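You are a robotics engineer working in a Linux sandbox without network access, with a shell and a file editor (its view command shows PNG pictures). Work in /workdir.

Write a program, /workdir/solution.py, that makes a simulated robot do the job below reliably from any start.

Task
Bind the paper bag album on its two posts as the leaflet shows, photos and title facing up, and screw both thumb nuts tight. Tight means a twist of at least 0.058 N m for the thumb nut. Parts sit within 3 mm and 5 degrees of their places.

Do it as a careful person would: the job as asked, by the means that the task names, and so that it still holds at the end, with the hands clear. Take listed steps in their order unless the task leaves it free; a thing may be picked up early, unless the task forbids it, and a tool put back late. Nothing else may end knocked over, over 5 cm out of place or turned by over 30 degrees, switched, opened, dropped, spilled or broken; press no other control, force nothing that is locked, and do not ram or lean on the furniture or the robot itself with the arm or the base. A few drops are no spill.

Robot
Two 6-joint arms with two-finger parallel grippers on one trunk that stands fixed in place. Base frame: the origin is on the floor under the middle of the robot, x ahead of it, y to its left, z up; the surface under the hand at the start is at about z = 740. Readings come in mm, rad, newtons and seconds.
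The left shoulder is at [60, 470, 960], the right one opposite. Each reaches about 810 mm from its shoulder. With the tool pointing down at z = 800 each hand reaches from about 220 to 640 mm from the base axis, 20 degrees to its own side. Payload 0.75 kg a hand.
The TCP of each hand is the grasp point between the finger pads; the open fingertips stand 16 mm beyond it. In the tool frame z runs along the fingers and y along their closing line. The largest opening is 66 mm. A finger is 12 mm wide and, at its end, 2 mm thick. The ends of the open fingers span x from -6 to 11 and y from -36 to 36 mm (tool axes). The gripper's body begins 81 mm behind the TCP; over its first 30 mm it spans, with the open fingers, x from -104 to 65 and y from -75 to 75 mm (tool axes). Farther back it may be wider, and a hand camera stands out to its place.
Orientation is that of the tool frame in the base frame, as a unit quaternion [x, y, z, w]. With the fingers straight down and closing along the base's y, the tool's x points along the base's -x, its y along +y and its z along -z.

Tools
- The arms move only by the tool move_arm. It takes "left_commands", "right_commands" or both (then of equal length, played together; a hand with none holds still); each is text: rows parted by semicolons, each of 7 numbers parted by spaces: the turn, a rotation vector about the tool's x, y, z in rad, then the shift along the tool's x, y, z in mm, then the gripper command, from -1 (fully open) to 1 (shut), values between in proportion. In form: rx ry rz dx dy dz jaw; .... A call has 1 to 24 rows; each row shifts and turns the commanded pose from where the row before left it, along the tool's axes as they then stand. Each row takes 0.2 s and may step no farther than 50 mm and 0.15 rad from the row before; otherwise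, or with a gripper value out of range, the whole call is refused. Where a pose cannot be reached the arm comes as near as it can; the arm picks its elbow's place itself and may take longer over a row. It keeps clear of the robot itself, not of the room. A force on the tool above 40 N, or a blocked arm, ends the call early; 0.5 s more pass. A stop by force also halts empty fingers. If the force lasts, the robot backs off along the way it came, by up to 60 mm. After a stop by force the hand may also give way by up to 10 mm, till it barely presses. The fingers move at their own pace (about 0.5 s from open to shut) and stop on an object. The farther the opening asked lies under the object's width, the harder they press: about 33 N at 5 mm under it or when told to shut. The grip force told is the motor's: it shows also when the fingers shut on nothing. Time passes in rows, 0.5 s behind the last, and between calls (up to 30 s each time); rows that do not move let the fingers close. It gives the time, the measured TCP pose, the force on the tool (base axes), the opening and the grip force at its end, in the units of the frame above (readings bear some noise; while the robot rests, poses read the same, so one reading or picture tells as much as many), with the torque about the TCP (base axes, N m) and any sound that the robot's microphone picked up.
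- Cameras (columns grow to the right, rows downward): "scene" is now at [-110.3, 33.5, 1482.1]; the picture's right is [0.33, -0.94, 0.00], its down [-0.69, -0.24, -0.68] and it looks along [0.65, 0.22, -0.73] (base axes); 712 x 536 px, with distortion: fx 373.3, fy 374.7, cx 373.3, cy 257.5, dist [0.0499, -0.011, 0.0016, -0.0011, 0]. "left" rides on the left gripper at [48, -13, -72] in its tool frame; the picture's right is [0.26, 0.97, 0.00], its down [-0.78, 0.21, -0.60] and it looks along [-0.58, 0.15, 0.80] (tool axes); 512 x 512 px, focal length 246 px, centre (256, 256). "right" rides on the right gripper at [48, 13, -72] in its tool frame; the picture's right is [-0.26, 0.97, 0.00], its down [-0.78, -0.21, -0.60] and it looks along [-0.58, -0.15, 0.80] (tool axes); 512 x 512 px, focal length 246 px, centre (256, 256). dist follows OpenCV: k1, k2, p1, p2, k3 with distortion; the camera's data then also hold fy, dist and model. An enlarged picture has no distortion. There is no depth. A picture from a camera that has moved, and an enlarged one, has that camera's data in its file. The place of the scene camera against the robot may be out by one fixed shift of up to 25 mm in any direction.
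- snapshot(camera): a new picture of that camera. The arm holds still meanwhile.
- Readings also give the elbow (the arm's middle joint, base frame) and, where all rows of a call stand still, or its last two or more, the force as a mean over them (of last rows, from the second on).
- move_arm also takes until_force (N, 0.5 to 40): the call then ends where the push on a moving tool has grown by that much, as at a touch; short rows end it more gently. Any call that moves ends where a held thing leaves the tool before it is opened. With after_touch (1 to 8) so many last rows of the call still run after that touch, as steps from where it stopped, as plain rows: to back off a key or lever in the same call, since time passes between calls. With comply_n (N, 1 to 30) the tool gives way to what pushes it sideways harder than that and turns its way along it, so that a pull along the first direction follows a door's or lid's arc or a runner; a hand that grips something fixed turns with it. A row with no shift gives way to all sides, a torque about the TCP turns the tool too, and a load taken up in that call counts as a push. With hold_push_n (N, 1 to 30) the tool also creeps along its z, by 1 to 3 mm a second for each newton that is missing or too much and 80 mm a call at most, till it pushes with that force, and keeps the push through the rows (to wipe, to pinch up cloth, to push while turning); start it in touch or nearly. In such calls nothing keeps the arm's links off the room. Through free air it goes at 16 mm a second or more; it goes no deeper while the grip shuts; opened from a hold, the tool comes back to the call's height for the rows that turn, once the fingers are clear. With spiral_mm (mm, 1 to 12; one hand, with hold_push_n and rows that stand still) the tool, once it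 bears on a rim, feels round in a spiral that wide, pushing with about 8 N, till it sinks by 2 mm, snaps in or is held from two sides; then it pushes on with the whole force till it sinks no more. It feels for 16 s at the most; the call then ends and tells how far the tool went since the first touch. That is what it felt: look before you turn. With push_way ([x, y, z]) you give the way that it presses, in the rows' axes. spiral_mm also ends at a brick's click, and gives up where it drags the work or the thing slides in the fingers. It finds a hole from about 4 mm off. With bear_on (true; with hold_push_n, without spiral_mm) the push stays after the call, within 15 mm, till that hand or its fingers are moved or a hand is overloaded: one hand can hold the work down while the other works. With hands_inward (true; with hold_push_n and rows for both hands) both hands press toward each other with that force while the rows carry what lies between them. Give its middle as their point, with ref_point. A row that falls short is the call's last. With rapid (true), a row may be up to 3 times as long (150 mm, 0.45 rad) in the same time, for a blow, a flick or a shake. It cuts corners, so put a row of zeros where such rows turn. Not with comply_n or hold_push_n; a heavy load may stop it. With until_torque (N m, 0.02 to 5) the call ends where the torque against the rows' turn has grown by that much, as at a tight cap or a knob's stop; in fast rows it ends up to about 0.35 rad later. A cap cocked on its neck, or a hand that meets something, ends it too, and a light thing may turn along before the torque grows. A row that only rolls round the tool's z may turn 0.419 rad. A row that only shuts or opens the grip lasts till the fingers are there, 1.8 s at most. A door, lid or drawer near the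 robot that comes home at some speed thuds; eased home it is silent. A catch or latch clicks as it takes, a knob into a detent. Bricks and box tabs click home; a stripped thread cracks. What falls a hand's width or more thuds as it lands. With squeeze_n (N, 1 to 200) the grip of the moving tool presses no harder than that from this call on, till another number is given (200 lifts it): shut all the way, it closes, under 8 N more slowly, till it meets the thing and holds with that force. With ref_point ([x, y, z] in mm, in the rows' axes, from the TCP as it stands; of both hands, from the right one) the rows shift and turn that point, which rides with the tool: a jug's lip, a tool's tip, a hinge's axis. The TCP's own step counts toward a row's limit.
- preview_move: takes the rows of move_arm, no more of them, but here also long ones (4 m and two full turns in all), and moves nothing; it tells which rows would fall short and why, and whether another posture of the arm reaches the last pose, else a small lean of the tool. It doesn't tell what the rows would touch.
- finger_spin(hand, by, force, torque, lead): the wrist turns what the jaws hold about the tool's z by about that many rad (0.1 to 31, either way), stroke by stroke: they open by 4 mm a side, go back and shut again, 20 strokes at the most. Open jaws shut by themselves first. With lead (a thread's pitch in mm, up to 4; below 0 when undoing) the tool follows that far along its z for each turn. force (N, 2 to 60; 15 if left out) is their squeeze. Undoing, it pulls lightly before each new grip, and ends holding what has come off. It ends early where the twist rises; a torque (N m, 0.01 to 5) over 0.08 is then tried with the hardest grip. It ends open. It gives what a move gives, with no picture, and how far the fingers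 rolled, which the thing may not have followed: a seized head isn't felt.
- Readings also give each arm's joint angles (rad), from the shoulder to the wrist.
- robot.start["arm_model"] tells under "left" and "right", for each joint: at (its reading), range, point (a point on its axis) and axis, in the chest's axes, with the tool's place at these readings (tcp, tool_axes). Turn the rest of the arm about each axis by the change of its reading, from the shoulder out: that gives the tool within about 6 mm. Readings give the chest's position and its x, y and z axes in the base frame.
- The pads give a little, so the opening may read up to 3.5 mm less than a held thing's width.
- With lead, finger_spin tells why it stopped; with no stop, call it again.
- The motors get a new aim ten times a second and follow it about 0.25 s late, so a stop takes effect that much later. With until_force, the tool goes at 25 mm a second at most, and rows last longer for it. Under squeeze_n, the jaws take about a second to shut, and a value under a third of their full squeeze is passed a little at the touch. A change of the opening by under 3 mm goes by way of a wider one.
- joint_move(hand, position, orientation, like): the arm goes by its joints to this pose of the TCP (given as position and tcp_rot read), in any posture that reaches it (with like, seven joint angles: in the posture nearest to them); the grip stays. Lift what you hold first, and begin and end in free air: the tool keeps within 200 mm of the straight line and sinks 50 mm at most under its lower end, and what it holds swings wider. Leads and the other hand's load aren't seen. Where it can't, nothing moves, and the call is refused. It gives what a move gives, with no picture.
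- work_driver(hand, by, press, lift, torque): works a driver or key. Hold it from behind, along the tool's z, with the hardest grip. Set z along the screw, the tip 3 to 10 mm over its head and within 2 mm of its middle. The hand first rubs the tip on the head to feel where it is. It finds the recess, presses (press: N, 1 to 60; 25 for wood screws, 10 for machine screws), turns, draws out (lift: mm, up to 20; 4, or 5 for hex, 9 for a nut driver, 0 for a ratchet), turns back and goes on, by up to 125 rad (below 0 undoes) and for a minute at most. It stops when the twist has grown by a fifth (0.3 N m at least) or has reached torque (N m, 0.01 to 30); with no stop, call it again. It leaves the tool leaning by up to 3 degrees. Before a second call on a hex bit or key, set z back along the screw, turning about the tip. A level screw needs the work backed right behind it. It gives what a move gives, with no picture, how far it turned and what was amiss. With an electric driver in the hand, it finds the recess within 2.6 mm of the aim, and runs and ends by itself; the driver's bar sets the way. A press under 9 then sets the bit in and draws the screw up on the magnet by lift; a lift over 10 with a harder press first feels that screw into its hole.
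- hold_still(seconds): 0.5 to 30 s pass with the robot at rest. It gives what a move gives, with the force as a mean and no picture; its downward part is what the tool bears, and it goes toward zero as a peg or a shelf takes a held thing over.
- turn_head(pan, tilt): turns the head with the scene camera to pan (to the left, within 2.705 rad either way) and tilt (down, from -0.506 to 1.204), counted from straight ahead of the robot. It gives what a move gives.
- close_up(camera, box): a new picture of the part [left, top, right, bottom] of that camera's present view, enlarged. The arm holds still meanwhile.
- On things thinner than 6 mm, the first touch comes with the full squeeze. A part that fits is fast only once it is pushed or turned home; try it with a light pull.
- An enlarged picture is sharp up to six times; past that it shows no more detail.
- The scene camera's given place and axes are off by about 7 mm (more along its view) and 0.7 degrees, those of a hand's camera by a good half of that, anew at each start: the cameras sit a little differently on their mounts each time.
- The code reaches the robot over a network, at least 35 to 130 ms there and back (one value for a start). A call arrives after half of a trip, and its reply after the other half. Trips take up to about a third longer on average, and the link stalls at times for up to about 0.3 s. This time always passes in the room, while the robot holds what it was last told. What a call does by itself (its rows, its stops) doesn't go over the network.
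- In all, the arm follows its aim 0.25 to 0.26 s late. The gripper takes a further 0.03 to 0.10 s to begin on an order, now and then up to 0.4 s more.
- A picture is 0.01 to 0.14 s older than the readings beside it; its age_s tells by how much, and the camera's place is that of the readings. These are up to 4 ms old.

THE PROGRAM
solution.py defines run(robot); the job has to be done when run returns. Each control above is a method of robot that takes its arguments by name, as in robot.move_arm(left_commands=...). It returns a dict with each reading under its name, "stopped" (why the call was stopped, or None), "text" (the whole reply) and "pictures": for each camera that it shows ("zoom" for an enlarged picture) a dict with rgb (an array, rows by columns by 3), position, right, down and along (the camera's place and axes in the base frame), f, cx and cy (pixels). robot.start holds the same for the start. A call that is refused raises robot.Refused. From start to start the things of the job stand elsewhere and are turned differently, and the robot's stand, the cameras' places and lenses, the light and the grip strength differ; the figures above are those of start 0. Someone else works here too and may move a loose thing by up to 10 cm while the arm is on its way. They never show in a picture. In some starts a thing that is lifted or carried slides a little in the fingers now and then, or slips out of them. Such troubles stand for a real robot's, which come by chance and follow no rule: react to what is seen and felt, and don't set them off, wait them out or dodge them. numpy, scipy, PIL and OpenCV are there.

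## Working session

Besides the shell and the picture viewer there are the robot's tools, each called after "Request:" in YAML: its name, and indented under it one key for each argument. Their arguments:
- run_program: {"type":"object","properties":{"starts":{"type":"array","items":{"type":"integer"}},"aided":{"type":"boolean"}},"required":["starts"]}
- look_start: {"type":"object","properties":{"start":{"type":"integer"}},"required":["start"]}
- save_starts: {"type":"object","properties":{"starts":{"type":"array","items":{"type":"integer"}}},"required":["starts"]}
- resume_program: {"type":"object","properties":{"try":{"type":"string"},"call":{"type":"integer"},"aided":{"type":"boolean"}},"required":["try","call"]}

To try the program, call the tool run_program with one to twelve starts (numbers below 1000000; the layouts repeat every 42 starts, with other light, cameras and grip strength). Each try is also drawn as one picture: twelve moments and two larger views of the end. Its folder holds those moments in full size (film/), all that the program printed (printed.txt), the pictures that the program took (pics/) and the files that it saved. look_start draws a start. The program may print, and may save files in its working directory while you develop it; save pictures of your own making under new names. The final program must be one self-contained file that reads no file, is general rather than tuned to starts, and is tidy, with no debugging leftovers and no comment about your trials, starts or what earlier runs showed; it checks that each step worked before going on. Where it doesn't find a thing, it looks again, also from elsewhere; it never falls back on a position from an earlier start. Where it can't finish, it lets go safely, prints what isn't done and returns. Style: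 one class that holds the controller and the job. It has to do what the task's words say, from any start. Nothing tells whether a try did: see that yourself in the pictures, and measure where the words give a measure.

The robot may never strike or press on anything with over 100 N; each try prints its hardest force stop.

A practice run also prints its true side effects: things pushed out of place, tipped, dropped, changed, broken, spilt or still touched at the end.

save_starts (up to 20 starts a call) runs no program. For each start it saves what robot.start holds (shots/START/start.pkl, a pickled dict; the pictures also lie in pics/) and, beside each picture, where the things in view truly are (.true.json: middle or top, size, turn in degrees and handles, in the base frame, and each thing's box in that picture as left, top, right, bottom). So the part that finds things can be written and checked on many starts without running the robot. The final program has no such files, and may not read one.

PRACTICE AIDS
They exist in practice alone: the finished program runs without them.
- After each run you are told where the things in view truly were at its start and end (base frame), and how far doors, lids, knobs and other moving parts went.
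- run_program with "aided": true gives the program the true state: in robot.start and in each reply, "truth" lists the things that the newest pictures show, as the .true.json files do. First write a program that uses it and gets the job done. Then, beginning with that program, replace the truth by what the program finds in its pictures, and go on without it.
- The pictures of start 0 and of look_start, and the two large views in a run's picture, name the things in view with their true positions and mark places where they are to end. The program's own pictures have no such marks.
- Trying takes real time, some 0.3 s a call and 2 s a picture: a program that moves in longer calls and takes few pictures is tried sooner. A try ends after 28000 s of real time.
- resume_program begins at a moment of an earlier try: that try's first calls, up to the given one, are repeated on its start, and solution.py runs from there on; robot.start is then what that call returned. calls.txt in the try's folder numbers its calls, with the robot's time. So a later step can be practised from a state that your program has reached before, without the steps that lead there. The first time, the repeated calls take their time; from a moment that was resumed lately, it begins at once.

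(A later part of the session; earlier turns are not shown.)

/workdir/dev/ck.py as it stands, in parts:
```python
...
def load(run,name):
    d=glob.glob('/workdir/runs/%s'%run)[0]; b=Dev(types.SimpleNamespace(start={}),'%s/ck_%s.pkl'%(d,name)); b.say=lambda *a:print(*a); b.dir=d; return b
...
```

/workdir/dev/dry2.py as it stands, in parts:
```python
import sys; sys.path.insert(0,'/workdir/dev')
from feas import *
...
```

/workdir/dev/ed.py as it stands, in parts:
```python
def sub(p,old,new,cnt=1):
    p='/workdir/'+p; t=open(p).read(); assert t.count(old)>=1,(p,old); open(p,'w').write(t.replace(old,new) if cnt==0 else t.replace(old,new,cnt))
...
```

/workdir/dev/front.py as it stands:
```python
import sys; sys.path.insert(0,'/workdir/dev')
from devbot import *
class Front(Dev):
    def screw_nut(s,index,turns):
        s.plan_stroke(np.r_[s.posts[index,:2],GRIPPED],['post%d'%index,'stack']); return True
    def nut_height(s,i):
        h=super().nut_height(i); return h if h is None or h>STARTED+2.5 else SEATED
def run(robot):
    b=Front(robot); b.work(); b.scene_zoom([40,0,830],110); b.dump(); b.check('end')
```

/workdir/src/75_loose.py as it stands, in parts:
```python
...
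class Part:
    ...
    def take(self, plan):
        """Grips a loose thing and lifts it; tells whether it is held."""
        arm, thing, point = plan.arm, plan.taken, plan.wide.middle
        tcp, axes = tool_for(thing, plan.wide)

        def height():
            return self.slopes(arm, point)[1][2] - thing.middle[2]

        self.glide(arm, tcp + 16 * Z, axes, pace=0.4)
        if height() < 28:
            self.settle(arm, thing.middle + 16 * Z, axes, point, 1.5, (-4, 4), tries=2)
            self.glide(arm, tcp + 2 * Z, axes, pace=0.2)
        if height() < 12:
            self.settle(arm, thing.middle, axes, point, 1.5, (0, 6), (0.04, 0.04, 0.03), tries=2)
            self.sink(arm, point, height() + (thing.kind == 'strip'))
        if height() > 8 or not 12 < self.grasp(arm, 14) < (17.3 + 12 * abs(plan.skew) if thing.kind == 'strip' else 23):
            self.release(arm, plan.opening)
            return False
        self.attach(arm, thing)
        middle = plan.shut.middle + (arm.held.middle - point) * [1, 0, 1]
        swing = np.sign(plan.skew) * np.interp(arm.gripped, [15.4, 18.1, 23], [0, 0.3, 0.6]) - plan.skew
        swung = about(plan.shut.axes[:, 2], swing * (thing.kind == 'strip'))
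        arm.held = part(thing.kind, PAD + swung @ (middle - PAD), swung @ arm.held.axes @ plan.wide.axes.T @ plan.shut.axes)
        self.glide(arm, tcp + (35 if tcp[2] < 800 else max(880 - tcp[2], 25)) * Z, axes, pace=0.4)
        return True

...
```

```bash
cd /workdir; python3 - <<'EOF'
import sys; sys.path.insert(0,'/workdir/dev')
from ed import *
sub('src/75_loose.py',"[15.4, 18.1, 23], [0, 0.3, 0.6]","[15.4, 18.1, 23, 33], [0, 0.3, 0.6, 0.9]")
EOF
python3 dev/build.py; cp dev/front.py solution.py; cat dev/dry2.py; tail -3 /tmp/f1.txt | cut -c1-200; timeout 500 python3 dev/dry2.py 19 2>&1 | tail -5 | cut -c1-200
```

```text
import sys; sys.path.insert(0,'/workdir/dev')
from feas import *
n=int(sys.argv[1]); b=world(n); b.slots=[3,0,2,1,4]; M=type(b)
M.survey=lambda s:None; M.search=lambda s,*a:None; M.calibrate=lambda s,a:[s.park(x) for x in s.arms]
M.approach=lambda s,p:(s.park(s.other(p.arm)),s.set_jaws(p.arm,p.opening),s.travel(p.arm,s.solve(p.arm,tool_for(p.taken,p.wide)[0]+35*Z,tool_for(p.taken,p.wide)[1])),True)[-1]
M.fix_posts=lambda s,a:'cover' if s.top==807 and s.drawn is None or s.drawn==4 else 'page' if (s.top-807)%8==0 else 'strip'
M.fix_post=M.fix_nut=lambda *a:None; M.bore=lambda *a:0; M.turn_nut=lambda *a:1; M.dump=M.save=lambda s:0
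M.nut_height=lambda s,i:(s.look_at([[*s.posts[i,:2],857]],150,['post0','post1'],unit(Z+.9*Y))[0].name,848)[1]
pd=M.put_down
def put(s,a,p): pd(s,a,p); s.loose[p.kind+'%d'%(next(s.numbers)+50)]=changed(p,worth=2)
M.put_down=put
M.say=lambda s,*a:print(s.n,*a) if a[0][:4] in('TROU','  pl','  st') else 0
b.work(); print('calls',b.n)
17 [415 -70] EARLY nR13/-21k0.2* sR1/16 sL2/30 sL2/30 sL3/24 nR1/30 nL1/30 19s
19 [465 -20] sL2/24 sL2/24 sL2/24 sL23/-48k-0.3*[153 103 760]-98 sL2/24 nL1/30 nL1/30 16s
20 [465 -20] sL2/24 sL2/24 sR6/39 sR31/-32k0.9*!-0.6[155 -41 760]93 sL2/24 nL1/30 nL1/30 19s
133   plan nut4 left 0.8 final [ -3.  151.  764.5] tool [ 0.5   0.   -0.87] skew 0.00
149   stroke left 90 [ 0.59  0.05 -0.81]
155   plan nut5 left 0.8 final [ 66.  264.  764.5] tool [-0.22 -0.45 -0.87] skew 0.00
170   stroke left 90 [ 0.34  0.   -0.94]
calls 177
```

Request:
run_program:
  starts: [402,444,486,405,447,440,482,436,439,410,411,423]
  aided: true

```text
start 402: the program ran to its end; ended at 821 s after 569 calls; force stops 0; side effects: none; picture: runs/039_start402/film.png
truly, at the start (base frame, mm): paper bag page middle [521.0, -155.0, 819.0], turned -180.0 degrees; spacer strip middle [532.0, 348.0, 760.0], turned -7.0 degrees; paper bag page middle [347.0, -155.0, 819.0], turned -180.0 degrees; spacer strip middle [600.0, 353.0, 760.0], turned -178.0 degrees; paper bag page middle [463.0, -155.0, 819.0], turned -180.0 degrees; spacer strip middle [381.0, 199.0, 760.0], turned -61.0 degrees; paper bag page middle [405.0, -155.0, 819.0], turned -180.0 degrees; spacer strip middle [337.0, 344.0, 760.0], turned -27.0 degrees; floral front cover middle [582.0, -155.0, 822.0], turned -18.0 degrees; thumb nut middle [480.0, 191.0, 765.0], turned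 -1.0 degrees; post-bound back cover middle [505.0, 80.0, 826.0], turned -90.0 degrees; binding project board middle [465.0, 80.0, 774.0], turned -90.0 degrees
truly, at the end (base frame, mm): paper bag page middle [470.0, 87.0, 810.0], turned -85.0 degrees; spacer strip middle [466.0, 140.0, 820.0], turned -85.0 degrees; paper bag page middle [470.0, 88.0, 818.0], turned -85.0 degrees; spacer strip middle [465.0, 140.0, 828.0], turned 95.0 degrees; paper bag page middle [470.0, 88.0, 826.0], turned -85.0 degrees; spacer strip middle [466.0, 140.0, 812.0], turned -85.0 degrees; paper bag page middle [470.0, 88.0, 834.0], turned -85.0 degrees; spacer strip middle [465.0, 140.0, 836.0], turned -85.0 degrees; floral front cover middle [470.0, 88.0, 839.0], turned -85.0 degrees; thumb nut middle [501.0, 142.0, 853.0], turned 150.0 degrees; thumb nut middle [431.0, 136.0, 853.0], turned 143.0 degrees

start 444: the program ran to its end; ended at 722 s after 446 calls; force stops 0; side effects: none; picture: runs/039_start444/film.png
truly, at the start (base frame, mm): paper bag page middle [521.0, -155.0, 819.0], turned -180.0 degrees; spacer strip middle [532.0, 348.0, 760.0], turned -7.0 degrees; paper bag page middle [347.0, -155.0, 819.0], turned -180.0 degrees; spacer strip middle [600.0, 353.0, 760.0], turned -178.0 degrees; paper bag page middle [463.0, -155.0, 819.0], turned -180.0 degrees; spacer strip middle [381.0, 199.0, 760.0], turned -61.0 degrees; paper bag page middle [405.0, -155.0, 819.0], turned -180.0 degrees; spacer strip middle [337.0, 344.0, 760.0], turned -27.0 degrees; floral front cover middle [582.0, -155.0, 822.0], turned -18.0 degrees; thumb nut middle [480.0, 191.0, 765.0], turned -1.0 degrees; post-bound back cover middle [505.0, 80.0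, 826.0], turned -90.0 degrees; binding project board middle [465.0, 80.0, 774.0], turned -90.0 degrees
truly, at the end (base frame, mm): paper bag page middle [474.0, 87.0, 810.0], turned -85.0 degrees; spacer strip middle [469.0, 139.0, 820.0], turned -85.0 degrees; paper bag page middle [474.0, 87.0, 818.0], turned -85.0 degrees; spacer strip middle [469.0, 139.0, 828.0], turned 95.0 degrees; paper bag page middle [472.0, 86.0, 826.0], turned -86.0 degrees; spacer strip middle [469.0, 139.0, 812.0], turned -85.0 degrees; paper bag page middle [472.0, 86.0, 834.0], turned -86.0 degrees; spacer strip middle [469.0, 138.0, 836.0], turned -86.0 degrees; floral front cover middle [472.0, 86.0, 839.0], turned -86.0 degrees; thumb nut middle [434.0, 135.0, 853.0], turned -109.0 degrees; thumb nut middle [503.0, 141.0, 853.0], turned 144.0 degrees

start 486: the program ran to its end; ended at 706 s after 458 calls; force stops 0; side effects: none; picture: runs/039_start486/film.png
truly, at the start (base frame, mm): paper bag page middle [521.0, -155.0, 819.0], turned -180.0 degrees; spacer strip middle [532.0, 348.0, 760.0], turned -7.0 degrees; paper bag page middle [347.0, -155.0, 819.0], turned -180.0 degrees; spacer strip middle [600.0, 353.0, 760.0], turned -178.0 degrees; paper bag page middle [463.0, -155.0, 819.0], turned -180.0 degrees; spacer strip middle [381.0, 199.0, 760.0], turned -61.0 degrees; paper bag page middle [405.0, -155.0, 819.0], turned -180.0 degrees; spacer strip middle [337.0, 344.0, 760.0], turned -27.0 degrees; floral front cover middle [582.0, -155.0, 822.0], turned -18.0 degrees; thumb nut middle [480.0, 191.0, 765.0], turned -1.0 degrees; post-bound back cover middle [505.0, 80.0, 826.0], turned -90.0 degrees; binding project board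 middle [465.0, 80.0, 774.0], turned -90.0 degrees
truly, at the end (base frame, mm): paper bag page middle [471.0, 87.0, 810.0], turned -84.0 degrees; spacer strip middle [466.0, 139.0, 820.0], turned -85.0 degrees; paper bag page middle [470.0, 88.0, 818.0], turned -85.0 degrees; spacer strip middle [465.0, 138.0, 828.0], turned 95.0 degrees; paper bag page middle [470.0, 88.0, 826.0], turned -85.0 degrees; spacer strip middle [466.0, 139.0, 812.0], turned -85.0 degrees; paper bag page middle [470.0, 87.0, 834.0], turned -85.0 degrees; spacer strip middle [466.0, 139.0, 836.0], turned -85.0 degrees; floral front cover middle [470.0, 87.0, 839.0], turned -85.0 degrees; thumb nut middle [501.0, 142.0, 853.0], turned 164.0 degrees; thumb nut middle [431.0, 136.0, 853.0], turned 144.0 degrees

start 405: the program ran to its end; ended at 691 s after 449 calls; force stops 0; side effects: none; picture: runs/039_start405/film.png
truly, at the start (base frame, mm): paper bag page middle [521.0, -155.0, 819.0], turned -180.0 degrees; spacer strip middle [441.0, 342.0, 760.0], turned 176.0 degrees; paper bag page middle [347.0, -155.0, 819.0], turned -180.0 degrees; spacer strip middle [610.0, -20.0, 760.0], turned -9.0 degrees; paper bag page middle [463.0, -155.0, 819.0], turned -180.0 degrees; spacer strip middle [518.0, 269.0, 760.0], turned 147.0 degrees; paper bag page middle [405.0, -155.0, 819.0], turned -180.0 degrees; spacer strip middle [337.0, 333.0, 760.0], turned -46.0 degrees; floral front cover middle [582.0, -155.0, 822.0], turned -22.0 degrees; thumb nut middle [344.0, 71.0, 765.0], turned 111.0 degrees; thumb nut middle [446.0, 167.0, 765.0], turned 67.0 degrees; post-bound back cover middle [505.0, 80.0, 826.0], turned -90.0 degrees; binding project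 board middle [465.0, 80.0, 774.0], turned -90.0 degrees
truly, at the end (base frame, mm): paper bag page middle [473.0, 66.0, 810.0], turned -95.0 degrees; spacer strip middle [478.0, 119.0, 820.0], turned 85.0 degrees; paper bag page middle [473.0, 67.0, 818.0], turned -96.0 degrees; paper bag page middle [472.0, 67.0, 826.0], turned -96.0 degrees; spacer strip middle [478.0, 118.0, 812.0], turned 84.0 degrees; paper bag page middle [472.0, 67.0, 834.0], turned -96.0 degrees; spacer strip middle [478.0, 118.0, 828.0], turned 85.0 degrees; floral front cover middle [471.0, 67.0, 839.0], turned -96.0 degrees; thumb nut middle [513.0, 116.0, 853.0], turned 35.0 degrees; thumb nut middle [443.0, 122.0, 853.0], turned 172.0 degrees

start 447: the program ran to its end; ended at 655 s after 431 calls; force stops 0; side effects: none; picture: runs/039_start447/film.png
truly, at the start (base frame, mm): paper bag page middle [521.0, -155.0, 819.0], turned -180.0 degrees; spacer strip middle [441.0, 342.0, 760.0], turned 176.0 degrees; paper bag page middle [347.0, -155.0, 819.0], turned -180.0 degrees; spacer strip middle [610.0, -20.0, 760.0], turned -9.0 degrees; paper bag page middle [463.0, -155.0, 819.0], turned -180.0 degrees; spacer strip middle [518.0, 269.0, 760.0], turned 147.0 degrees; paper bag page middle [405.0, -155.0, 819.0], turned -180.0 degrees; spacer strip middle [337.0, 333.0, 760.0], turned -46.0 degrees; floral front cover middle [582.0, -155.0, 822.0], turned -22.0 degrees; thumb nut middle [344.0, 71.0, 765.0], turned 111.0 degrees; thumb nut middle [446.0, 167.0, 765.0], turned 67.0 degrees; post-bound back cover middle [505.0, 80.0, 826.0], turned -90.0 degrees; binding project board middle [465.0, 80.0, 774.0], turned -90.0 degrees
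truly, at the end (base frame, mm): paper bag page middle [475.0, 67.0, 810.0], turned -94.0 degrees; spacer strip middle [479.0, 119.0, 820.0], turned 86.0 degrees; paper bag page middle [475.0, 67.0, 818.0], turned -94.0 degrees; spacer strip middle [478.0, 119.0, 836.0], turned 85.0 degrees; paper bag page middle [474.0, 67.0, 826.0], turned -95.0 degrees; spacer strip middle [479.0, 119.0, 812.0], turned 86.0 degrees; paper bag page middle [473.0, 67.0, 834.0], turned -95.0 degrees; spacer strip middle [479.0, 118.0, 828.0], turned 86.0 degrees; floral front cover middle [473.0, 67.0, 839.0], turned -95.0 degrees; thumb nut middle [514.0, 116.0, 853.0], turned 47.0 degrees; thumb nut middle [444.0, 121.0, 853.0], turned 171.0 degrees

start 440: the program ran to its end; ended at 973 s after 614 calls; force stops 0; side effects: none; picture: runs/039_start440/film.png
truly, at the start (base frame, mm): paper bag page middle [521.0, -255.0, 819.0], turned -180.0 degrees; spacer strip middle [399.0, -114.0, 760.0], turned 97.0 degrees; paper bag page middle [347.0, -255.0, 819.0], turned -180.0 degrees; spacer strip middle [620.0, -61.0, 760.0], turned 3.0 degrees; paper bag page middle [463.0, -255.0, 819.0], turned -180.0 degrees; spacer strip middle [351.0, 222.0, 760.0], turned -109.0 degrees; paper bag page middle [405.0, -255.0, 819.0], turned -180.0 degrees; spacer strip middle [366.0, 303.0, 760.0], turned -108.0 degrees; floral front cover middle [582.0, -255.0, 822.0], turned -20.0 degrees; thumb nut middle [587.0, 118.0, 765.0], turned -146.0 degrees; thumb nut middle [343.0, 76.0, 765.0], turned 112.0 degrees; post-bound back cover middle [505.0, -20.0, 826.0], turned -90.0 degrees; binding project board middle [465.0, -20.0, 774.0], turned -90.0 degrees
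truly, at the end (base frame, mm): paper bag page middle [471.0, -11.0, 810.0], turned -85.0 degrees; spacer strip middle [467.0, 41.0, 828.0], turned 94.0 degrees; paper bag page middle [472.0, -11.0, 818.0], turned -84.0 degrees; spacer strip middle [467.0, 41.0, 836.0], turned 94.0 degrees; paper bag page middle [471.0, -11.0, 826.0], turned -86.0 degrees; spacer strip middle [466.0, 41.0, 812.0], turned 96.0 degrees; paper bag page middle [471.0, -10.0, 834.0], turned -86.0 degrees; spacer strip middle [468.0, 41.0, 820.0], turned 94.0 degrees; floral front cover middle [470.0, -11.0, 839.0], turned -86.0 degrees; thumb nut middle [502.0, 44.0, 853.0], turned -113.0 degrees; thumb nut middle [432.0, 38.0, 853.0], turned 47.0 degrees; cloth middle [674.0, 483.0, 746.0], its own corners [[536.0, 585.0, 743.0], [535.0, 378.0, 745.0], [825.0, 403.0, 741.0], [812.0, 541.0, 741.0]], 59% lying open

start 482: the program ran to its end; ended at 758 s after 485 calls; force stops 0; side effects: none; picture: runs/039_start482/film.png
truly, at the start (base frame, mm): paper bag page middle [521.0, -255.0, 819.0], turned -180.0 degrees; spacer strip middle [399.0, -114.0, 760.0], turned 97.0 degrees; paper bag page middle [347.0, -255.0, 819.0], turned -180.0 degrees; spacer strip middle [620.0, -61.0, 760.0], turned 3.0 degrees; paper bag page middle [463.0, -255.0, 819.0], turned -180.0 degrees; spacer strip middle [351.0, 222.0, 760.0], turned -109.0 degrees; paper bag page middle [405.0, -255.0, 819.0], turned -180.0 degrees; spacer strip middle [366.0, 303.0, 760.0], turned -108.0 degrees; floral front cover middle [582.0, -255.0, 822.0], turned -20.0 degrees; thumb nut middle [587.0, 118.0, 765.0], turned -146.0 degrees; thumb nut middle [343.0, 76.0, 765.0],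 turned 112.0 degrees; post-bound back cover middle [505.0, -20.0, 826.0], turned -90.0 degrees; binding project board middle [465.0, -20.0, 774.0], turned -90.0 degrees
truly, at the end (base frame, mm): paper bag page middle [469.0, -30.0, 810.0], turned -96.0 degrees; spacer strip middle [475.0, 22.0, 828.0], turned 84.0 degrees; paper bag page middle [472.0, -30.0, 818.0], turned -95.0 degrees; paper bag page middle [469.0, -30.0, 826.0], turned -97.0 degrees; spacer strip middle [475.0, 22.0, 812.0], turned 84.0 degrees; paper bag page middle [469.0, -30.0, 834.0], turned -96.0 degrees; spacer strip middle [475.0, 22.0, 820.0], turned 83.0 degrees; floral front cover middle [468.0, -30.0, 839.0], turned -97.0 degrees; thumb nut middle [440.0, 25.0, 853.0], turned -69.0 degrees; thumb nut middle [510.0, 18.0, 853.0], turned 39.0 degrees; cloth middle [674.0, 483.0, 746.0], its own corners [[536.0, 585.0, 743.0], [535.0, 378.0, 745.0], [825.0, 403.0, 741.0], [812.0, 541.0, 741.0]], 59% lying open

start 436: the program ran to its end; ended at 643 s after 408 calls; force stops 0; side effects: none; picture: runs/039_start436/film.png
truly, at the start (base frame, mm): paper bag page middle [521.0, -155.0, 819.0], turned -180.0 degrees; spacer strip middle [350.0, -41.0, 760.0], turned 77.0 degrees; paper bag page middle [347.0, -155.0, 819.0], turned -180.0 degrees; spacer strip middle [416.0, 372.0, 760.0], turned 27.0 degrees; paper bag page middle [463.0, -155.0, 819.0], turned -180.0 degrees; spacer strip middle [328.0, 285.0, 760.0], turned 23.0 degrees; paper bag page middle [405.0, -155.0, 819.0], turned -180.0 degrees; spacer strip middle [413.0, 170.0, 760.0], turned -81.0 degrees; floral front cover middle [582.0, -155.0, 822.0], turned -19.0 degrees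; thumb nut middle [536.0, 199.0, 765.0], turned -84.0 degrees; post-bound back cover middle [505.0, 80.0, 826.0], turned -90.0 degrees; binding project board middle [465.0, 80.0, 774.0], turned -90.0 degrees
truly, at the end (base frame, mm): paper bag page middle [469.0, 87.0, 810.0], turned -84.0 degrees; spacer strip middle [464.0, 139.0, 836.0], turned 94.0 degrees; paper bag page middle [469.0, 87.0, 818.0], turned -85.0 degrees; spacer strip middle [464.0, 140.0, 828.0], turned -85.0 degrees; paper bag page middle [468.0, 87.0, 826.0], turned -85.0 degrees; spacer strip middle [464.0, 138.0, 820.0], turned -85.0 degrees; paper bag page middle [468.0, 87.0, 834.0], turned -85.0 degrees; spacer strip middle [464.0, 140.0, 812.0], turned -85.0 degrees; floral front cover middle [468.0, 87.0, 839.0], turned -86.0 degrees; thumb nut middle [500.0, 142.0, 853.0], turned 171.0 degrees; thumb nut middle [430.0, 136.0, 853.0], turned 51.0 degrees

start 439: the program ran to its end; ended at 513 s after 368 calls; force stops 0; side effects: none; picture: runs/039_start439/film.png
truly, at the start (base frame, mm): paper bag page middle [521.0, -255.0, 819.0], turned -180.0 degrees; spacer strip middle [618.0, 83.0, 760.0], turned 172.0 degrees; paper bag page middle [347.0, -255.0, 819.0], turned -180.0 degrees; spacer strip middle [520.0, 192.0, 770.0], turned -90.0 degrees; paper bag page middle [463.0, -255.0, 819.0], turned -180.0 degrees; spacer strip middle [339.0, 94.0, 760.0], turned -35.0 degrees; paper bag page middle [405.0, -255.0, 819.0], turned -180.0 degrees; spacer strip middle [416.0, 269.0, 760.0], turned 137.0 degrees; floral front cover middle [582.0, -255.0, 822.0], turned -17.0 degrees; thumb nut middle [462.0, 131.0, 765.0], turned -100.0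 degrees; thumb nut middle [531.0, 244.0, 765.0], turned -126.0 degrees; post-bound back cover middle [505.0, -20.0, 826.0], turned -90.0 degrees; binding project board middle [465.0, -20.0, 774.0], turned -90.0 degrees
truly, at the end (base frame, mm): paper bag page middle [504.0, -20.0, 810.0], turned -90.0 degrees; paper bag page middle [504.0, -20.0, 818.0], turned -90.0 degrees; spacer strip middle [504.0, 32.0, 820.0], turned -90.0 degrees; paper bag page middle [504.0, -20.0, 826.0], turned -90.0 degrees; spacer strip middle [505.0, 33.0, 812.0], turned -90.0 degrees; paper bag page middle [503.0, -19.0, 834.0], turned -91.0 degrees; spacer strip middle [504.0, 32.0, 828.0], turned 89.0 degrees; floral front cover middle [503.0, -19.0, 839.0], turned -91.0 degrees; thumb nut middle [540.0, 32.0, 853.0], turned -132.0 degrees; thumb nut middle [470.0, 32.0, 853.0], turned -155.0 degrees; cloth middle [674.0, 483.0, 746.0], its own corners [[536.0, 585.0, 743.0], [535.0, 378.0, 745.0], [825.0, 403.0, 741.0], [812.0, 541.0, 741.0]], 59% lying open

start 410: the program ran to its end; ended at 598 s after 383 calls; force stops 0; side effects: none; picture: runs/039_start410/film.png
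truly, at the start (base frame, mm): paper bag page middle [571.0, -255.0, 819.0], turned -180.0 degrees; spacer strip middle [671.0, 255.0, 760.0], turned 175.0 degrees; paper bag page middle [397.0, -255.0, 819.0], turned -180.0 degrees; spacer strip middle [487.0, 266.0, 760.0], turned 170.0 degrees; paper bag page middle [513.0, -255.0, 819.0], turned -180.0 degrees; spacer strip middle [382.0, 100.0, 760.0], turned -4.0 degrees; paper bag page middle [455.0, -255.0, 819.0], turned -180.0 degrees; spacer strip middle [407.0, 7.0, 760.0], turned -92.0 degrees; floral front cover middle [632.0, -255.0, 822.0], turned -22.0 degrees; thumb nut middle [555.0, 347.0, 747.0], turned -74.0 degrees; thumb nut middle [433.0, -44.0, 765.0], turned -119.0 degrees; post-bound back cover middle [555.0, -20.0, 826.0], turned -90.0 degrees; binding project board middle [515.0, -20.0, 774.0], turned -90.0 degrees
truly, at the end (base frame, mm): paper bag page middle [557.0, -20.0, 810.0], turned -89.0 degrees; spacer strip middle [556.0, 33.0, 836.0], turned 89.0 degrees; paper bag page middle [557.0, -20.0, 818.0], turned -89.0 degrees; spacer strip middle [556.0, 33.0, 828.0], turned -91.0 degrees; paper bag page middle [556.0, -20.0, 826.0], turned -90.0 degrees; spacer strip middle [555.0, 33.0, 820.0], turned 90.0 degrees; paper bag page middle [556.0, -19.0, 834.0], turned -91.0 degrees; spacer strip middle [556.0, 33.0, 812.0], turned -90.0 degrees; floral front cover middle [556.0, -19.0, 839.0], turned -90.0 degrees; thumb nut middle [591.0, 33.0, 853.0], turned 6.0 degrees; thumb nut middle [521.0, 33.0, 853.0], turned -38.0 degrees

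start 411: the program ran to its end; ended at 565 s after 362 calls; force stops 0; side effects: none; picture: runs/039_start411/film.png
truly, at the start (base frame, mm): paper bag page middle [571.0, -255.0, 819.0], turned -180.0 degrees; spacer strip middle [372.0, 114.0, 760.0], turned -165.0 degrees; paper bag page middle [397.0, -255.0, 819.0], turned -180.0 degrees; spacer strip middle [510.0, 88.0, 760.0], turned -115.0 degrees; paper bag page middle [513.0, -255.0, 819.0], turned -180.0 degrees; spacer strip middle [492.0, 265.0, 760.0], turned 177.0 degrees; paper bag page middle [455.0, -255.0, 819.0], turned -180.0 degrees; spacer strip middle [665.0, 232.0, 760.0], turned -3.0 degrees; floral front cover middle [632.0, -255.0, 822.0], turned -23.0 degrees; thumb nut middle [429.0, -96.0, 765.0], turned -52.0 degrees; thumb nut middle [427.0, 116.0, 765.0], turned 120.0 degrees; post-bound back cover middle [555.0, -20.0, 826.0], turned -90.0 degrees; binding project board middle [515.0, -20.0, 774.0], turned -90.0 degrees
truly, at the end (base frame, mm): paper bag page middle [556.0, -20.0, 810.0], turned -90.0 degrees; spacer strip middle [556.0, 32.0, 828.0], turned 90.0 degrees; paper bag page middle [556.0, -20.0, 818.0], turned -90.0 degrees; spacer strip middle [555.0, 32.0, 820.0], turned -91.0 degrees; paper bag page middle [556.0, -20.0, 826.0], turned -90.0 degrees; spacer strip middle [555.0, 32.0, 812.0], turned -90.0 degrees; paper bag page middle [555.0, -20.0, 834.0], turned -91.0 degrees; spacer strip middle [556.0, 32.0, 836.0], turned 90.0 degrees; floral front cover middle [555.0, -20.0, 839.0], turned -90.0 degrees; thumb nut middle [520.0, 32.0, 853.0], turned 2.0 degrees; thumb nut middle [590.0, 32.0, 853.0], turned 53.0 degrees

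start 423: the program ran to its end; ended at 898 s after 568 calls; force stops 0; side effects: none; picture: runs/039_start423/film.png
truly, at the start (base frame, mm): paper bag page middle [521.0, -55.0, 819.0], turned -180.0 degrees; spacer strip middle [339.0, 325.0, 760.0], turned 40.0 degrees; paper bag page middle [347.0, -55.0, 819.0], turned -180.0 degrees; spacer strip middle [370.0, 145.0, 760.0], turned -10.0 degrees; paper bag page middle [463.0, -55.0, 819.0], turned -180.0 degrees; spacer strip middle [360.0, 432.0, 760.0], turned -68.0 degrees; paper bag page middle [405.0, -55.0, 819.0], turned -180.0 degrees; spacer strip middle [461.0, 284.0, 760.0], turned 120.0 degrees; floral front cover middle [582.0, -55.0, 822.0], turned -19.0 degrees; thumb nut middle [664.0, 138.0, 747.0], turned 20.0 degrees; thumb nut middle [622.0, 293.0, 765.0], turned -141.0 degrees; post-bound back cover middle [505.0, 180.0, 826.0], turned -90.0 degrees; binding project board middle [465.0, 180.0, 774.0], turned -90.0 degrees
truly, at the end (base frame, mm): paper bag page middle [505.0, 179.0, 810.0], turned -90.0 degrees; spacer strip middle [505.0, 231.0, 820.0], turned -90.0 degrees; paper bag page middle [506.0, 179.0, 818.0], turned -90.0 degrees; spacer strip middle [506.0, 231.0, 812.0], turned 90.0 degrees; paper bag page middle [505.0, 179.0, 826.0], turned -90.0 degrees; spacer strip middle [505.0, 231.0, 828.0], turned 90.0 degrees; paper bag page middle [504.0, 179.0, 834.0], turned -91.0 degrees; spacer strip middle [505.0, 231.0, 836.0], turned -91.0 degrees; floral front cover middle [504.0, 179.0, 839.0], turned -91.0 degrees; thumb nut middle [471.0, 231.0, 853.0], turned 22.0 degrees; thumb nut middle [541.0, 231.0, 853.0], turned -78.0 degrees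; post-bound back cover middle [506.0, 179.0, 826.0], turned -90.0 degrees
```

```bash
cd /workdir; grep -H "TROUBLE\|NOT THERE\|MISSED\|STOP\|SOUND\|PULLED\|skew -\?0.[1-9]" runs/039_*/out.txt | sed 's/runs.039_start//; s/.out.txt//' | cut -c1-190; cat runs/039_*/printed.txt | head
```

```text
402:84   PULLED left t 150.8 [-45.98 235.56 775.99] z [ 0.05 -0.01 -1.  ] w 6.4 24.2 F [2.7, -0.7, -5.6]
402:85   PULLED [(array([-34.,   3., 774.]), 5.0)]
402:118   plan nut12 left 19.9 [-130.   -30.   764.5] [118.8  -12.31 764.5 ] tool [ 0.09 -0.19 -0.98] skew -0.19
402:130 STOP stopped in row 4 (left hand): the held thing left the tool; the commanded pose is now the measured one t: 220.9 | left_position: [559.5, 82.6, 814.9] | left_tcp_rot: [-0.065, 0.
402:131 TROUBLE RuntimeError('a part slipped out of the left hand') send:425 < follow:446 < glide:461 < take:1670 < carry:1703 < free_nuts:1740
402:143   plan nut28 left 18.2 [-130.   -30.   764.5] [125.   -13.32 764.5 ] tool [ 0.16 -0.19 -0.97] skew -0.19
402:147   NOT THERE
402:157   plan nut34 left 19.5 [-130.   -30.   764.5] [138.77 -60.66 764.5 ] tool [ 0.32 -0.3  -0.9 ] skew -0.19
402:488 TROUBLE RuntimeError('the holes did not go onto the posts') thread:1580 < bind_sheet:1610
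405:245   PULLED right t 394.0 [ -51.73 -248.36  776.61] z [ 0.03  0.02 -1.  ] w 20.3 33.1 F [5.6, 4.6, -2.4]
405:246   PULLED [(array([-32.,  -9., 774.]), -5.0)]
405:282   plan strip20 right 27.4 [-110.  -90.  760.] [145.55 -99.05 760.  ] tool [ 0.28  0.3  -0.91] skew 0.60
405:292 STOP stopped in row 4 (right hand): the held thing left the tool; the commanded pose is now the measured one t: 468.6 | left_position: [408.4, 487.8, 1107.1] | left_tcp_rot: [-0.027,
405:293 TROUBLE RuntimeError('a part slipped out of the right hand') send:425 < follow:446 < glide:461 < take:1670 < carry:1703 < fetch:1722 < bind_strip:1745
405:304   plan strip21 right 24.7 [ -30. -130.  760.] [141.18 -97.3  760.  ] tool [ 0.37  0.52 -0.77] skew 0.30
410:221   plan strip9 left 25.0 [-70. 230. 760.] [156.32 275.25 760.  ] tool [ 0.31 -0.55 -0.78] skew -0.60
410:234 STOP stopped in row 4 (left hand): the held thing left the tool; the commanded pose is now the measured one t: 374.7 | left_position: [662.9, 262.1, 788.2] | left_tcp_rot: [0.798, -0
410:235 TROUBLE RuntimeError('a part slipped out of the left hand') send:425 < follow:446 < glide:461 < take:1670 < carry:1703 < fetch:1722 < bind_strip:1745
410:247   plan strip13 left 28.0 [-130.  230.  760.] [153.31 274.67 760.  ] tool [ 0.23 -0.71 -0.67] skew -0.30
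411:227   plan strip10 left 20.9 [-130.  290.  760.] [150.23 252.22 760.  ] tool [ 0.16 -0.61 -0.78] skew -0.30
423:43   plan nut6 left 34.8 [-130.    50.   764.5] [198.24 -41.55 747.5 ] tool [ 0.34 -0.49 -0.8 ] skew 0.19
423:431 TROUBLE RuntimeError('a nut did not come tight') fasten:1953
423:482 TROUBLE RuntimeError('no loose nut was found within reach') fetch:1721 < fasten:1946
436:53   PULLED left t 90.5 [-47.82 235.58 774.97] z [ 0.05 -0.02 -1.  ] w 6.5 33.6 F [4.4, -0.2, 3.4]
436:54   PULLED [(array([-35.,   4., 774.]), 5.0)]
439:239   plan strip15 left 22.5 [-130.  150.  760.] [152.9  102.95 760.  ] tool [ 0.12 -0.73 -0.67] skew -0.30
440:216   plan strip7 right 32.1 [-130.  -30.  760.] [155.18 -41.   760.  ] tool [ 0.4   0.35 -0.85] skew 0.90
440:228 TROUBLE RuntimeError('a part slipped out of the right hand') send:425 < follow:446 < glide:461 < take:1670 < carry:1703 < fetch:1722 < bind_strip:1745
440:245   plan strip14 right 51.1 [-130.  -30.  760.] [157.65 -39.8  760.  ] tool [ 0.48  0.42 -0.77] skew 0.90
440:256 TROUBLE RuntimeError('a part slipped out of the right hand') send:425 < follow:446 < glide:461 < take:1670 < carry:1703 < fetch:1722 < bind_strip:1745
440:274   plan strip17 right 57.0 [ -90. -110.  760.] [161.02 -39.47 760.  ] tool [ 0.28  0.45 -0.85] skew 0.60
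440:354 STOP None t: 583.2 | left_position: [331.3, 63.4, 804.8] | left_tcp_rot: [0.955, -0.068, 0.29, -0.008] | left_ft_force: [0.9, -1.1, 2.6] | left_ft_torque: [0.12, -0.02, 0.1] | left_g
440:356 STOP None t: 584.9 | left_position: [332.2, 61.7, 800.0] | left_tcp_rot: [0.955, -0.068, 0.289, -0.01] | left_ft_force: [-3.0, 6.5, 3.0] | left_ft_torque: [-0.17, 0.08, -0.05] | left
440:358 STOP None t: 586.5 | left_position: [332.2, 61.8, 800.2] | left_tcp_rot: [0.955, -0.066, 0.289, -0.011] | left_ft_force: [-2.2, 5.9, 1.5] | left_ft_torque: [-0.08, 0.03, -0.04] | lef
440:360 STOP None t: 588.2 | left_position: [332.5, 62.1, 799.8] | left_tcp_rot: [0.955, -0.064, 0.291, -0.01] | left_ft_force: [2.0, -3.2, 1.3] | left_ft_torque: [0.14, 0.01, 0.09] | left_g
440:363   MISSED
440:380 STOP None t: 620.3 | left_position: [330.9, 62.7, 804.3] | left_tcp_rot: [0.955, -0.064, 0.291, -0.007] | left_ft_force: [-0.6, -1.5, 2.1] | left_ft_torque: [0.06, 0.01, 0.09] | left
440:382 STOP None t: 622.0 | left_position: [331.6, 61.7, 800.4] | left_tcp_rot: [0.955, -0.064, 0.29, -0.01] | left_ft_force: [-2.9, 6.1, 2.9] | left_ft_torque: [-0.15, 0.07, -0.05] | left_
440:384 STOP None t: 623.7 | left_position: [331.5, 61.7, 800.3] | left_tcp_rot: [0.955, -0.064, 0.29, -0.01] | left_ft_force: [-2.6, 6.2, 1.2] | left_ft_torque: [-0.08, 0.06, -0.07] | left_
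440:386 STOP None t: 625.4 | left_position: [331.9, 61.4, 800.5] | left_tcp_rot: [0.955, -0.062, 0.29, -0.008] | left_ft_force: [0.0, -2.5, 0.9] | left_ft_torque: [0.12, -0.02, 0.12] | left_
440:389   MISSED
440:430 STOP None t: 693.4 | left_position: [329.1, 62.5, 804.4] | left_tcp_rot: [0.956, -0.066, 0.287, -0.008] | left_ft_force: [-0.3, -2.1, 2.3] | left_ft_torque: [0.13, 0.03, 0.13] | left
440:432 STOP None t: 695.1 | left_position: [330.5, 61.8, 799.6] | left_tcp_rot: [0.956, -0.066, 0.286, -0.012] | left_ft_force: [-3.4, 5.5, 1.2] | left_ft_torque: [-0.09, 0.03, 0.01] | left
440:434 STOP None t: 696.7 | left_position: [330.5, 61.6, 799.2] | left_tcp_rot: [0.956, -0.066, 0.286, -0.012] | left_ft_force: [-1.0, 5.4, 1.7] | left_ft_torque: [0.02, 0.02, 0.02] | left_
440:436 STOP None t: 698.4 | left_position: [330.8, 61.5, 799.3] | left_tcp_rot: [0.956, -0.065, 0.286, -0.011] | left_ft_force: [1.5, -0.9, 0.5] | left_ft_torque: [0.11, 0.01, 0.09] | left_
440:439   MISSED
440:453 STOP None t: 727.5 | left_position: [330.5, 62.9, 801.7] | left_tcp_rot: [0.955, -0.066, 0.29, -0.011] | left_ft_force: [-2.1, 5.4, 2.2] | left_ft_torque: [0.12, 0.01, 0.12] | left_g
440:455 STOP None t: 729.1 | left_position: [331.1, 61.9, 801.1] | left_tcp_rot: [0.955, -0.067, 0.29, -0.009] | left_ft_force: [-2.7, 4.2, 2.9] | left_ft_torque: [0.04, 0.03, 0.03] | left_g
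440:457 STOP None t: 730.8 | left_position: [332.2, 62.3, 801.6] | left_tcp_rot: [0.954, -0.066, 0.292, -0.011] | left_ft_force: [-1.3, 3.8, 0.9] | left_ft_torque: [-0.01, 0.01, 0.02] | left
440:459 STOP None t: 732.5 | left_position: [332.6, 62.0, 801.7] | left_tcp_rot: [0.954, -0.065, 0.293, -0.011] | left_ft_force: [-0.8, -2.1, 1.4] | left_ft_torque: [0.14, 0.03, 0.13] | left
440:462   MISSED
440:475 STOP None t: 759.4 | left_position: [329.8, 61.7, 805.3] | left_tcp_rot: [0.955, -0.065, 0.289, -0.006] | left_ft_force: [0.5, -2.2, 2.2] | left_ft_torque: [0.12, 0.02, 0.13] | left_
440:477 STOP None t: 761.0 | left_position: [331.4, 62.8, 799.8] | left_tcp_rot: [0.955, -0.066, 0.289, -0.012] | left_ft_force: [-3.0, 5.9, 2.5] | left_ft_torque: [0.13, 0.05, 0.15] | left_
440:479 STOP None t: 762.7 | left_position: [331.6, 62.7, 799.6] | left_tcp_rot: [0.955, -0.067, 0.289, -0.012] | left_ft_force: [-1.8, 4.5, 2.3] | left_ft_torque: [0.0, 0.03, 0.0] | left_gr
440:481 STOP None t: 764.4 | left_position: [331.9, 62.8, 799.8] | left_tcp_rot: [0.955, -0.066, 0.29, -0.012] | left_ft_force: [1.2, -2.3, 1.3] | left_ft_torque: [0.06, 0.01, 0.12] | left_g
440:484   MISSED
440:499   PULLED left t 796.3 [-44.93 238.84 774.48] z [ 0.03 -0.02 -1.  ] w 6.1 33.1 F [1.0, 0.8, -8.5]
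440:500   PULLED [(array([-33.,   6., 774.]), 5.0)]
440:542 STOP None t: 860.3 | left_position: [298.8, 53.7, 809.9] | left_tcp_rot: [0.899, 0.319, 0.285, -0.089] | left_ft_force: [-2.2, 4.7, 2.2] | left_ft_torque: [0.15, 0.09, 0.11] | left_g
440:545   MISSED
440:558 STOP None t: 886.7 | left_position: [300.1, 54.2, 807.2] | left_tcp_rot: [0.899, 0.32, 0.286, -0.092] | left_ft_force: [-1.8, 8.1, 2.7] | left_ft_torque: [0.17, 0.05, 0.11] | left_gr
440:560 STOP None t: 888.4 | left_position: [300.3, 53.7, 807.5] | left_tcp_rot: [0.899, 0.32, 0.286, -0.091] | left_ft_force: [-2.1, 7.8, 2.4] | left_ft_torque: [0.02, 0.02, 0.05] | left_gr
440:562 STOP None t: 890.1 | left_position: [300.5, 52.9, 807.5] | left_tcp_rot: [0.898, 0.321, 0.285, -0.09] | left_ft_force: [-1.7, 7.1, 2.7] | left_ft_torque: [-0.02, 0.05, -0.01] | left_
440:564 STOP None t: 891.8 | left_position: [300.4, 52.4, 806.7] | left_tcp_rot: [0.898, 0.322, 0.285, -0.088] | left_ft_force: [-0.3, -3.0, 0.9] | left_ft_torque: [0.1, 0.04, 0.15] | left_g
440:567   MISSED
444:73   PULLED left t 139.1 [-43.6  235.81 777.79] z [ 0.06 -0.01 -1.  ] w 6.3 27.8 F [-1.5, -0.1, -6.7]
444:74   PULLED [(array([-32.,   2., 774.]), 5.0)]
444:107   plan nut12 left 21.5 [-130.   -30.   764.5] [118.83 -11.86 764.5 ] tool [ 0.09 -0.19 -0.98] skew -0.19
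444:119 STOP stopped in row 5 (left hand): the held thing left the tool; the commanded pose is now the measured one t: 214.4 | left_position: [554.7, 88.7, 874.5] | left_tcp_rot: [-0.016, 0.
444:120 TROUBLE RuntimeError('a part slipped out of the left hand') send:425 < follow:446 < travel:866 < put_down:1681 < carry:1708 < free_nuts:1740
447:240   PULLED right t 366.0 [ -48.21 -248.98  778.32] z [ 0.04  0.03 -1.  ] w 20.4 28.7 F [3.6, 3.7, -0.9]
447:241   PULLED [(array([-30., -10., 774.]), -5.0)]
447:276   plan strip22 right 28.4 [-110.  -90.  760.] [145.54 -99.2  760.  ] tool [ 0.28  0.3  -0.91] skew 0.60
447:286 TROUBLE RuntimeError('a part slipped out of the right hand') send:425 < follow:446 < glide:461 < take:1670 < carry:1703 < fetch:1722 < bind_strip:1745
447:297   plan strip23 right 44.5 [-110.  -90.  760.] [143.35 -98.6  760.  ] tool [ 0.22  0.17 -0.96] skew 0.60
447:323   NOT THERE
482:236   plan strip10 right 32.0 [-50. 130. 760.] [154.8 -41.5 760. ] tool [ 0.39  0.35 -0.85] skew 0.90
482:249 TROUBLE RuntimeError('a part slipped out of the right hand') send:425 < follow:446 < glide:461 < take:1670 < carry:1703 < fetch:1722 < bind_strip:1745
482:276   PULLED right t 433.2 [ -56.83 -246.29  776.57] z [ 0.04  0.01 -1.  ] w 20.9 20.0 F [4.5, 3.6, -6.2]
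482:277   PULLED [(array([-35.,  -6., 774.]), -5.0)]
482:370 STOP None t: 574.9 | left_position: [313.1, 61.7, 807.7] | left_tcp_rot: [0.927, 0.229, 0.288, -0.074] | left_ft_force: [-2.0, 7.5, 2.0] | left_ft_torque: [0.11, -0.08, 0.05] | left_
482:373   MISSED
482:387 STOP None t: 605.3 | left_position: [312.2, 62.7, 808.7] | left_tcp_rot: [0.926, 0.232, 0.288, -0.074] | left_ft_force: [-0.9, 4.3, 2.2] | left_ft_torque: [0.15, 0.01, 0.1] | left_gr
482:390   MISSED
482:403 STOP None t: 633.1 | left_position: [313.8, 63.5, 810.9] | left_tcp_rot: [0.927, 0.23, 0.289, -0.072] | left_ft_force: [0.7, -1.2, 2.3] | left_ft_torque: [0.11, 0.03, 0.11] | left_gr
482:406   MISSED
486:63   PULLED left t 110.5 [-46.36 237.04 774.82] z [ 0.04 -0.01 -1.  ] w 6.1 33.7 F [1.7, -0.9, -5.2]
486:64   PULLED [(array([-34.,   4., 774.]), 5.0)]
486:101   plan nut11 left 19.6 [-130.   -30.   764.5] [118.86 -11.58 764.5 ] tool [ 0.09 -0.19 -0.98] skew -0.19
486:114 STOP stopped in row 4 (left hand): the held thing left the tool; the commanded pose is now the measured one t: 190.6 | left_position: [555.8, 82.4, 818.8] | left_tcp_rot: [-0.064, 0.
486:115 TROUBLE RuntimeError('a part slipped out of the left hand') send:425 < follow:446 < glide:461 < take:1670 < carry:1703 < free_nuts:1740
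486:127   plan nut27 left 20.1 [-130.   -30.   764.5] [124.69 -10.42 764.5 ] tool [ 0.05 -0.2  -0.98] skew -0.19
```

```bash
cd /workdir; python3 - <<'EOF'
import pickle,sys
sys.path.insert(0,'dev')
L=pickle.load(open('runs/039_start440/log.pkl','rb'))
for n in (354,542):
    r=[l for l in L if l[0]==n][0][3]; print([x for x in r['text'].split('\n') if 'reach' in x], r['left_joint angles'])
EOF
awk '$1>=338 && $1<=364' runs/039_start440/out.txt | cut -c1-150 | grep -v "STOP\|TRUTH"; echo; awk '$1>=395' runs/039_start423/out.txt | cut -c1-220 | grep -v "look\|squares" | head -70
```

```text
["left hand out of reach, approached as far as the arm can: row 2 (row 2: the arm would meet the robot's body; short by 7.0 mm and 0.0 rad)"] [1.19, 0.585, 0.0, 1.745, -0.85, 0.74, -1.468]
["left hand out of reach, approached as far as the arm can: row 2 (row 2: the arm would meet the robot's body; short by 9.0 mm and 0.0 rad)"] [1.274, 0.775, 0.0, 1.353, -0.59, 1.299, -0.937]
338   holes fit 0.47 moved [0.57 0.94 0.18 0.57 0.59 0.31] rel [ 0.76  2.29 11.75  0.86  2.76 11.82]
340   settle 0.65 in 2
343   holes fit 0.44 moved [ 0.18 -0.73  0.4   0.18 -0.55  0.44] rel [ 0.83 -0.33 -1.75  0.93 -0.32 -1.71]
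344   jaws 14 -> 14.4 0.2 dt 1.2
346   posts fit 0.48 [ 4.43 52.75 74.32 52.73]
346   uppermost cover
346 CHECK bind_sheet4
346 STEP fasten (1, 0) t 562.6 real 596
346   plan nut19 left 0.9 final [-121.61   96.    764.5 ] tool [ 0.5   0.   -0.87] skew 0.00
350   jaws 25.0 -> 25.0 0.1 dt 3.3
352 look left True 4.1 [-0.72 -0.71  0.47]
353   loose fit 0.44 share 1.00 [-121.95   96.03  764.5 ] moved [-0.34  0.03  0.  ] 0.0
359   settle 2.71 in 4
362   jaws 25.0 -> 25.0 0.1 dt 0.9
363   MISSED

396   loose fit 0.29 share 1.00 [-129.76   68.91  764.5 ] moved [-1.8  -1.23  0.  ] 0.0
398   settle 0.94 in 1
400   settle 0.29 in 1
402   jaws 0 -> 16.6 12.9 dt 1.2
406   settle 2.16 in 1
407   post moved [-0.29  0.5   0.  ]
407   held nut [-0.36  0.54 -0.21] rel [-17.34   0.2   11.1  -86.67  -0.12  11.1 ]
413   settle 0.50 in 6
416   held nut [-0.49 -0.04 -0.28] rel [  0.52   0.01   5.26 -68.81  -0.31   5.26]
419   held nut [-0.02 -0.1  -0.01] rel [  1.16  -0.31   5.45 -68.18  -0.64   5.45]
422   held nut [-0.66  0.04 -0.39] rel [ -0.59  -1.26   5.59 -69.92  -1.59   5.59]
425   held nut [ 0.11 -0.04  0.07] rel [  0.    -1.43   5.4  -69.33  -1.76   5.4 ]
426   jaws 28 -> 27.6 0.0 dt 2.5
427   stroke left 90 [ 0.22 -0.26 -0.94]
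431   nut height None [0.15]
431   TRUE [([20.0, 43.0, 848.0], [841.0, 854.0], 0), ([75.0, 52.0, 853.0], [846.0, 860.0], 0), ([40.0, 0.0, 826.0], [803.0, 850.0], 0)]
431 TROUBLE RuntimeError('a nut did not come tight') fasten:1953
432   TRUTH page[40, 0, 810] y-90 t0; strip[40, 52, 820] y-90 t0; page[41, 0, 818] y-90 t0; strip[41, 52, 812] y89 t0; page[40, -1, 826] y-90 t0; strip[40, 52, 828] y90 t0; page[39, 0, 834] y-91 t0; strip[40, 52, 835] y-
433 STEP fasten (0, 1) t 694.6 real 743
436   nut height None [0.16]
436   TRUE [([20.0, 43.0, 848.0], [841.0, 854.0], 0), ([75.0, 52.0, 853.0], [846.0, 860.0], 0), ([40.0, 0.0, 826.0], [803.0, 850.0], 0)]
440   survey
470   see_nut None
473   see_nut None
476   see_nut None
479   see_nut None
482   see_nut None
482   DRAW? [] False
482 TROUBLE RuntimeError('no loose nut was found within reach') fetch:1721 < fasten:1946
483   TRUTH page[40, 0, 810] y-90 t0; strip[40, 52, 820] y-90 t0; page[41, 0, 818] y-90 t0; strip[41, 52, 812] y89 t0; page[40, -1, 826] y-90 t0; strip[40, 52, 828] y90 t0; page[39, 0, 834] y-91 t0; strip[40, 52, 835] y-
484 STEP fasten (0, 2) t 781.7 real 816
487   nut height None [0.16]
487   TRUE [([20.0, 43.0, 848.0], [841.0, 854.0], 0), ([75.0, 52.0, 853.0], [846.0, 860.0], 0), ([40.0, 0.0, 826.0], [803.0, 850.0], 0)]
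491   survey
517   see_nut None
520   see_nut None
523   see_nut None
526   see_nut None
529   see_nut (array([ 18.22,  43.08, 852.73]), array([-0.43, -0.05,  0.9 ]), np.float32(1.46))
529   plan nut28 left 3.3 final [ 18.22  43.08 852.73] tool [-0.08 -0.01 -1.  ] skew 0.00
530   jaws 25.0 -> 29.6 0.0 dt 4.1
533   loose fit 0.34 share 0.81 [ 18.45  43.14 852.73] moved [0.23 0.06 0.  ] 0.0
535   settle 1.03 in 1
537   settle 0.94 in 1
539   jaws 0 -> 17.2 11.9 dt 1.2
544   settle 1.53 in 1
545   post moved [ 0.76 -0.71  0.  ]
545   held nut [ 0.71 -1.13  0.41] rel [-17.09   0.18  13.46 -85.66  -0.86  13.46]
547   settle 0.54 in 2
550   held nut [-1.22 -0.36 -0.69] rel [ -0.51   1.14   7.92 -69.08   0.1    7.92]
553   held nut [0.42 0.06 0.24] rel [  0.4    1.15   8.01 -68.17   0.11   8.01]
556   held nut [-0.26 -0.08 -0.15] rel [  0.12   1.12   7.82 -68.45   0.08   7.82]
559   held nut [ 0.    0.03 -0.  ] rel [  0.32   1.16   7.69 -68.26   0.12   7.69]
560   jaws 28 -> 27.6 0.1 dt 1.6
561   stroke left 90 [ 0.22 -0.26 -0.94]
565   nut height 852.9516235073565 [0.49]
565   TRUE [([6.0, 51.0, 853.0], [846.0, 860.0], 0), ([76.0, 51.0, 853.0], [846.0, 860.0], 0), ([41.0, -1.0, 826.0], [803.0, 850.0], 0)]
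565 CHECK fasten0
568   TRUTH page[40, -1, 810] y-90 t0; strip[40, 51, 820] y-90 t0; page[41, -1, 818] y-90 t0; strip[41, 51, 812] y90 t0; page[40, -1, 826] y-90 t0; strip[40, 51, 828] y90 t0; page[39, -1, 834] y-91 t0; strip[40, 51, 836]
568 CHECK end
```

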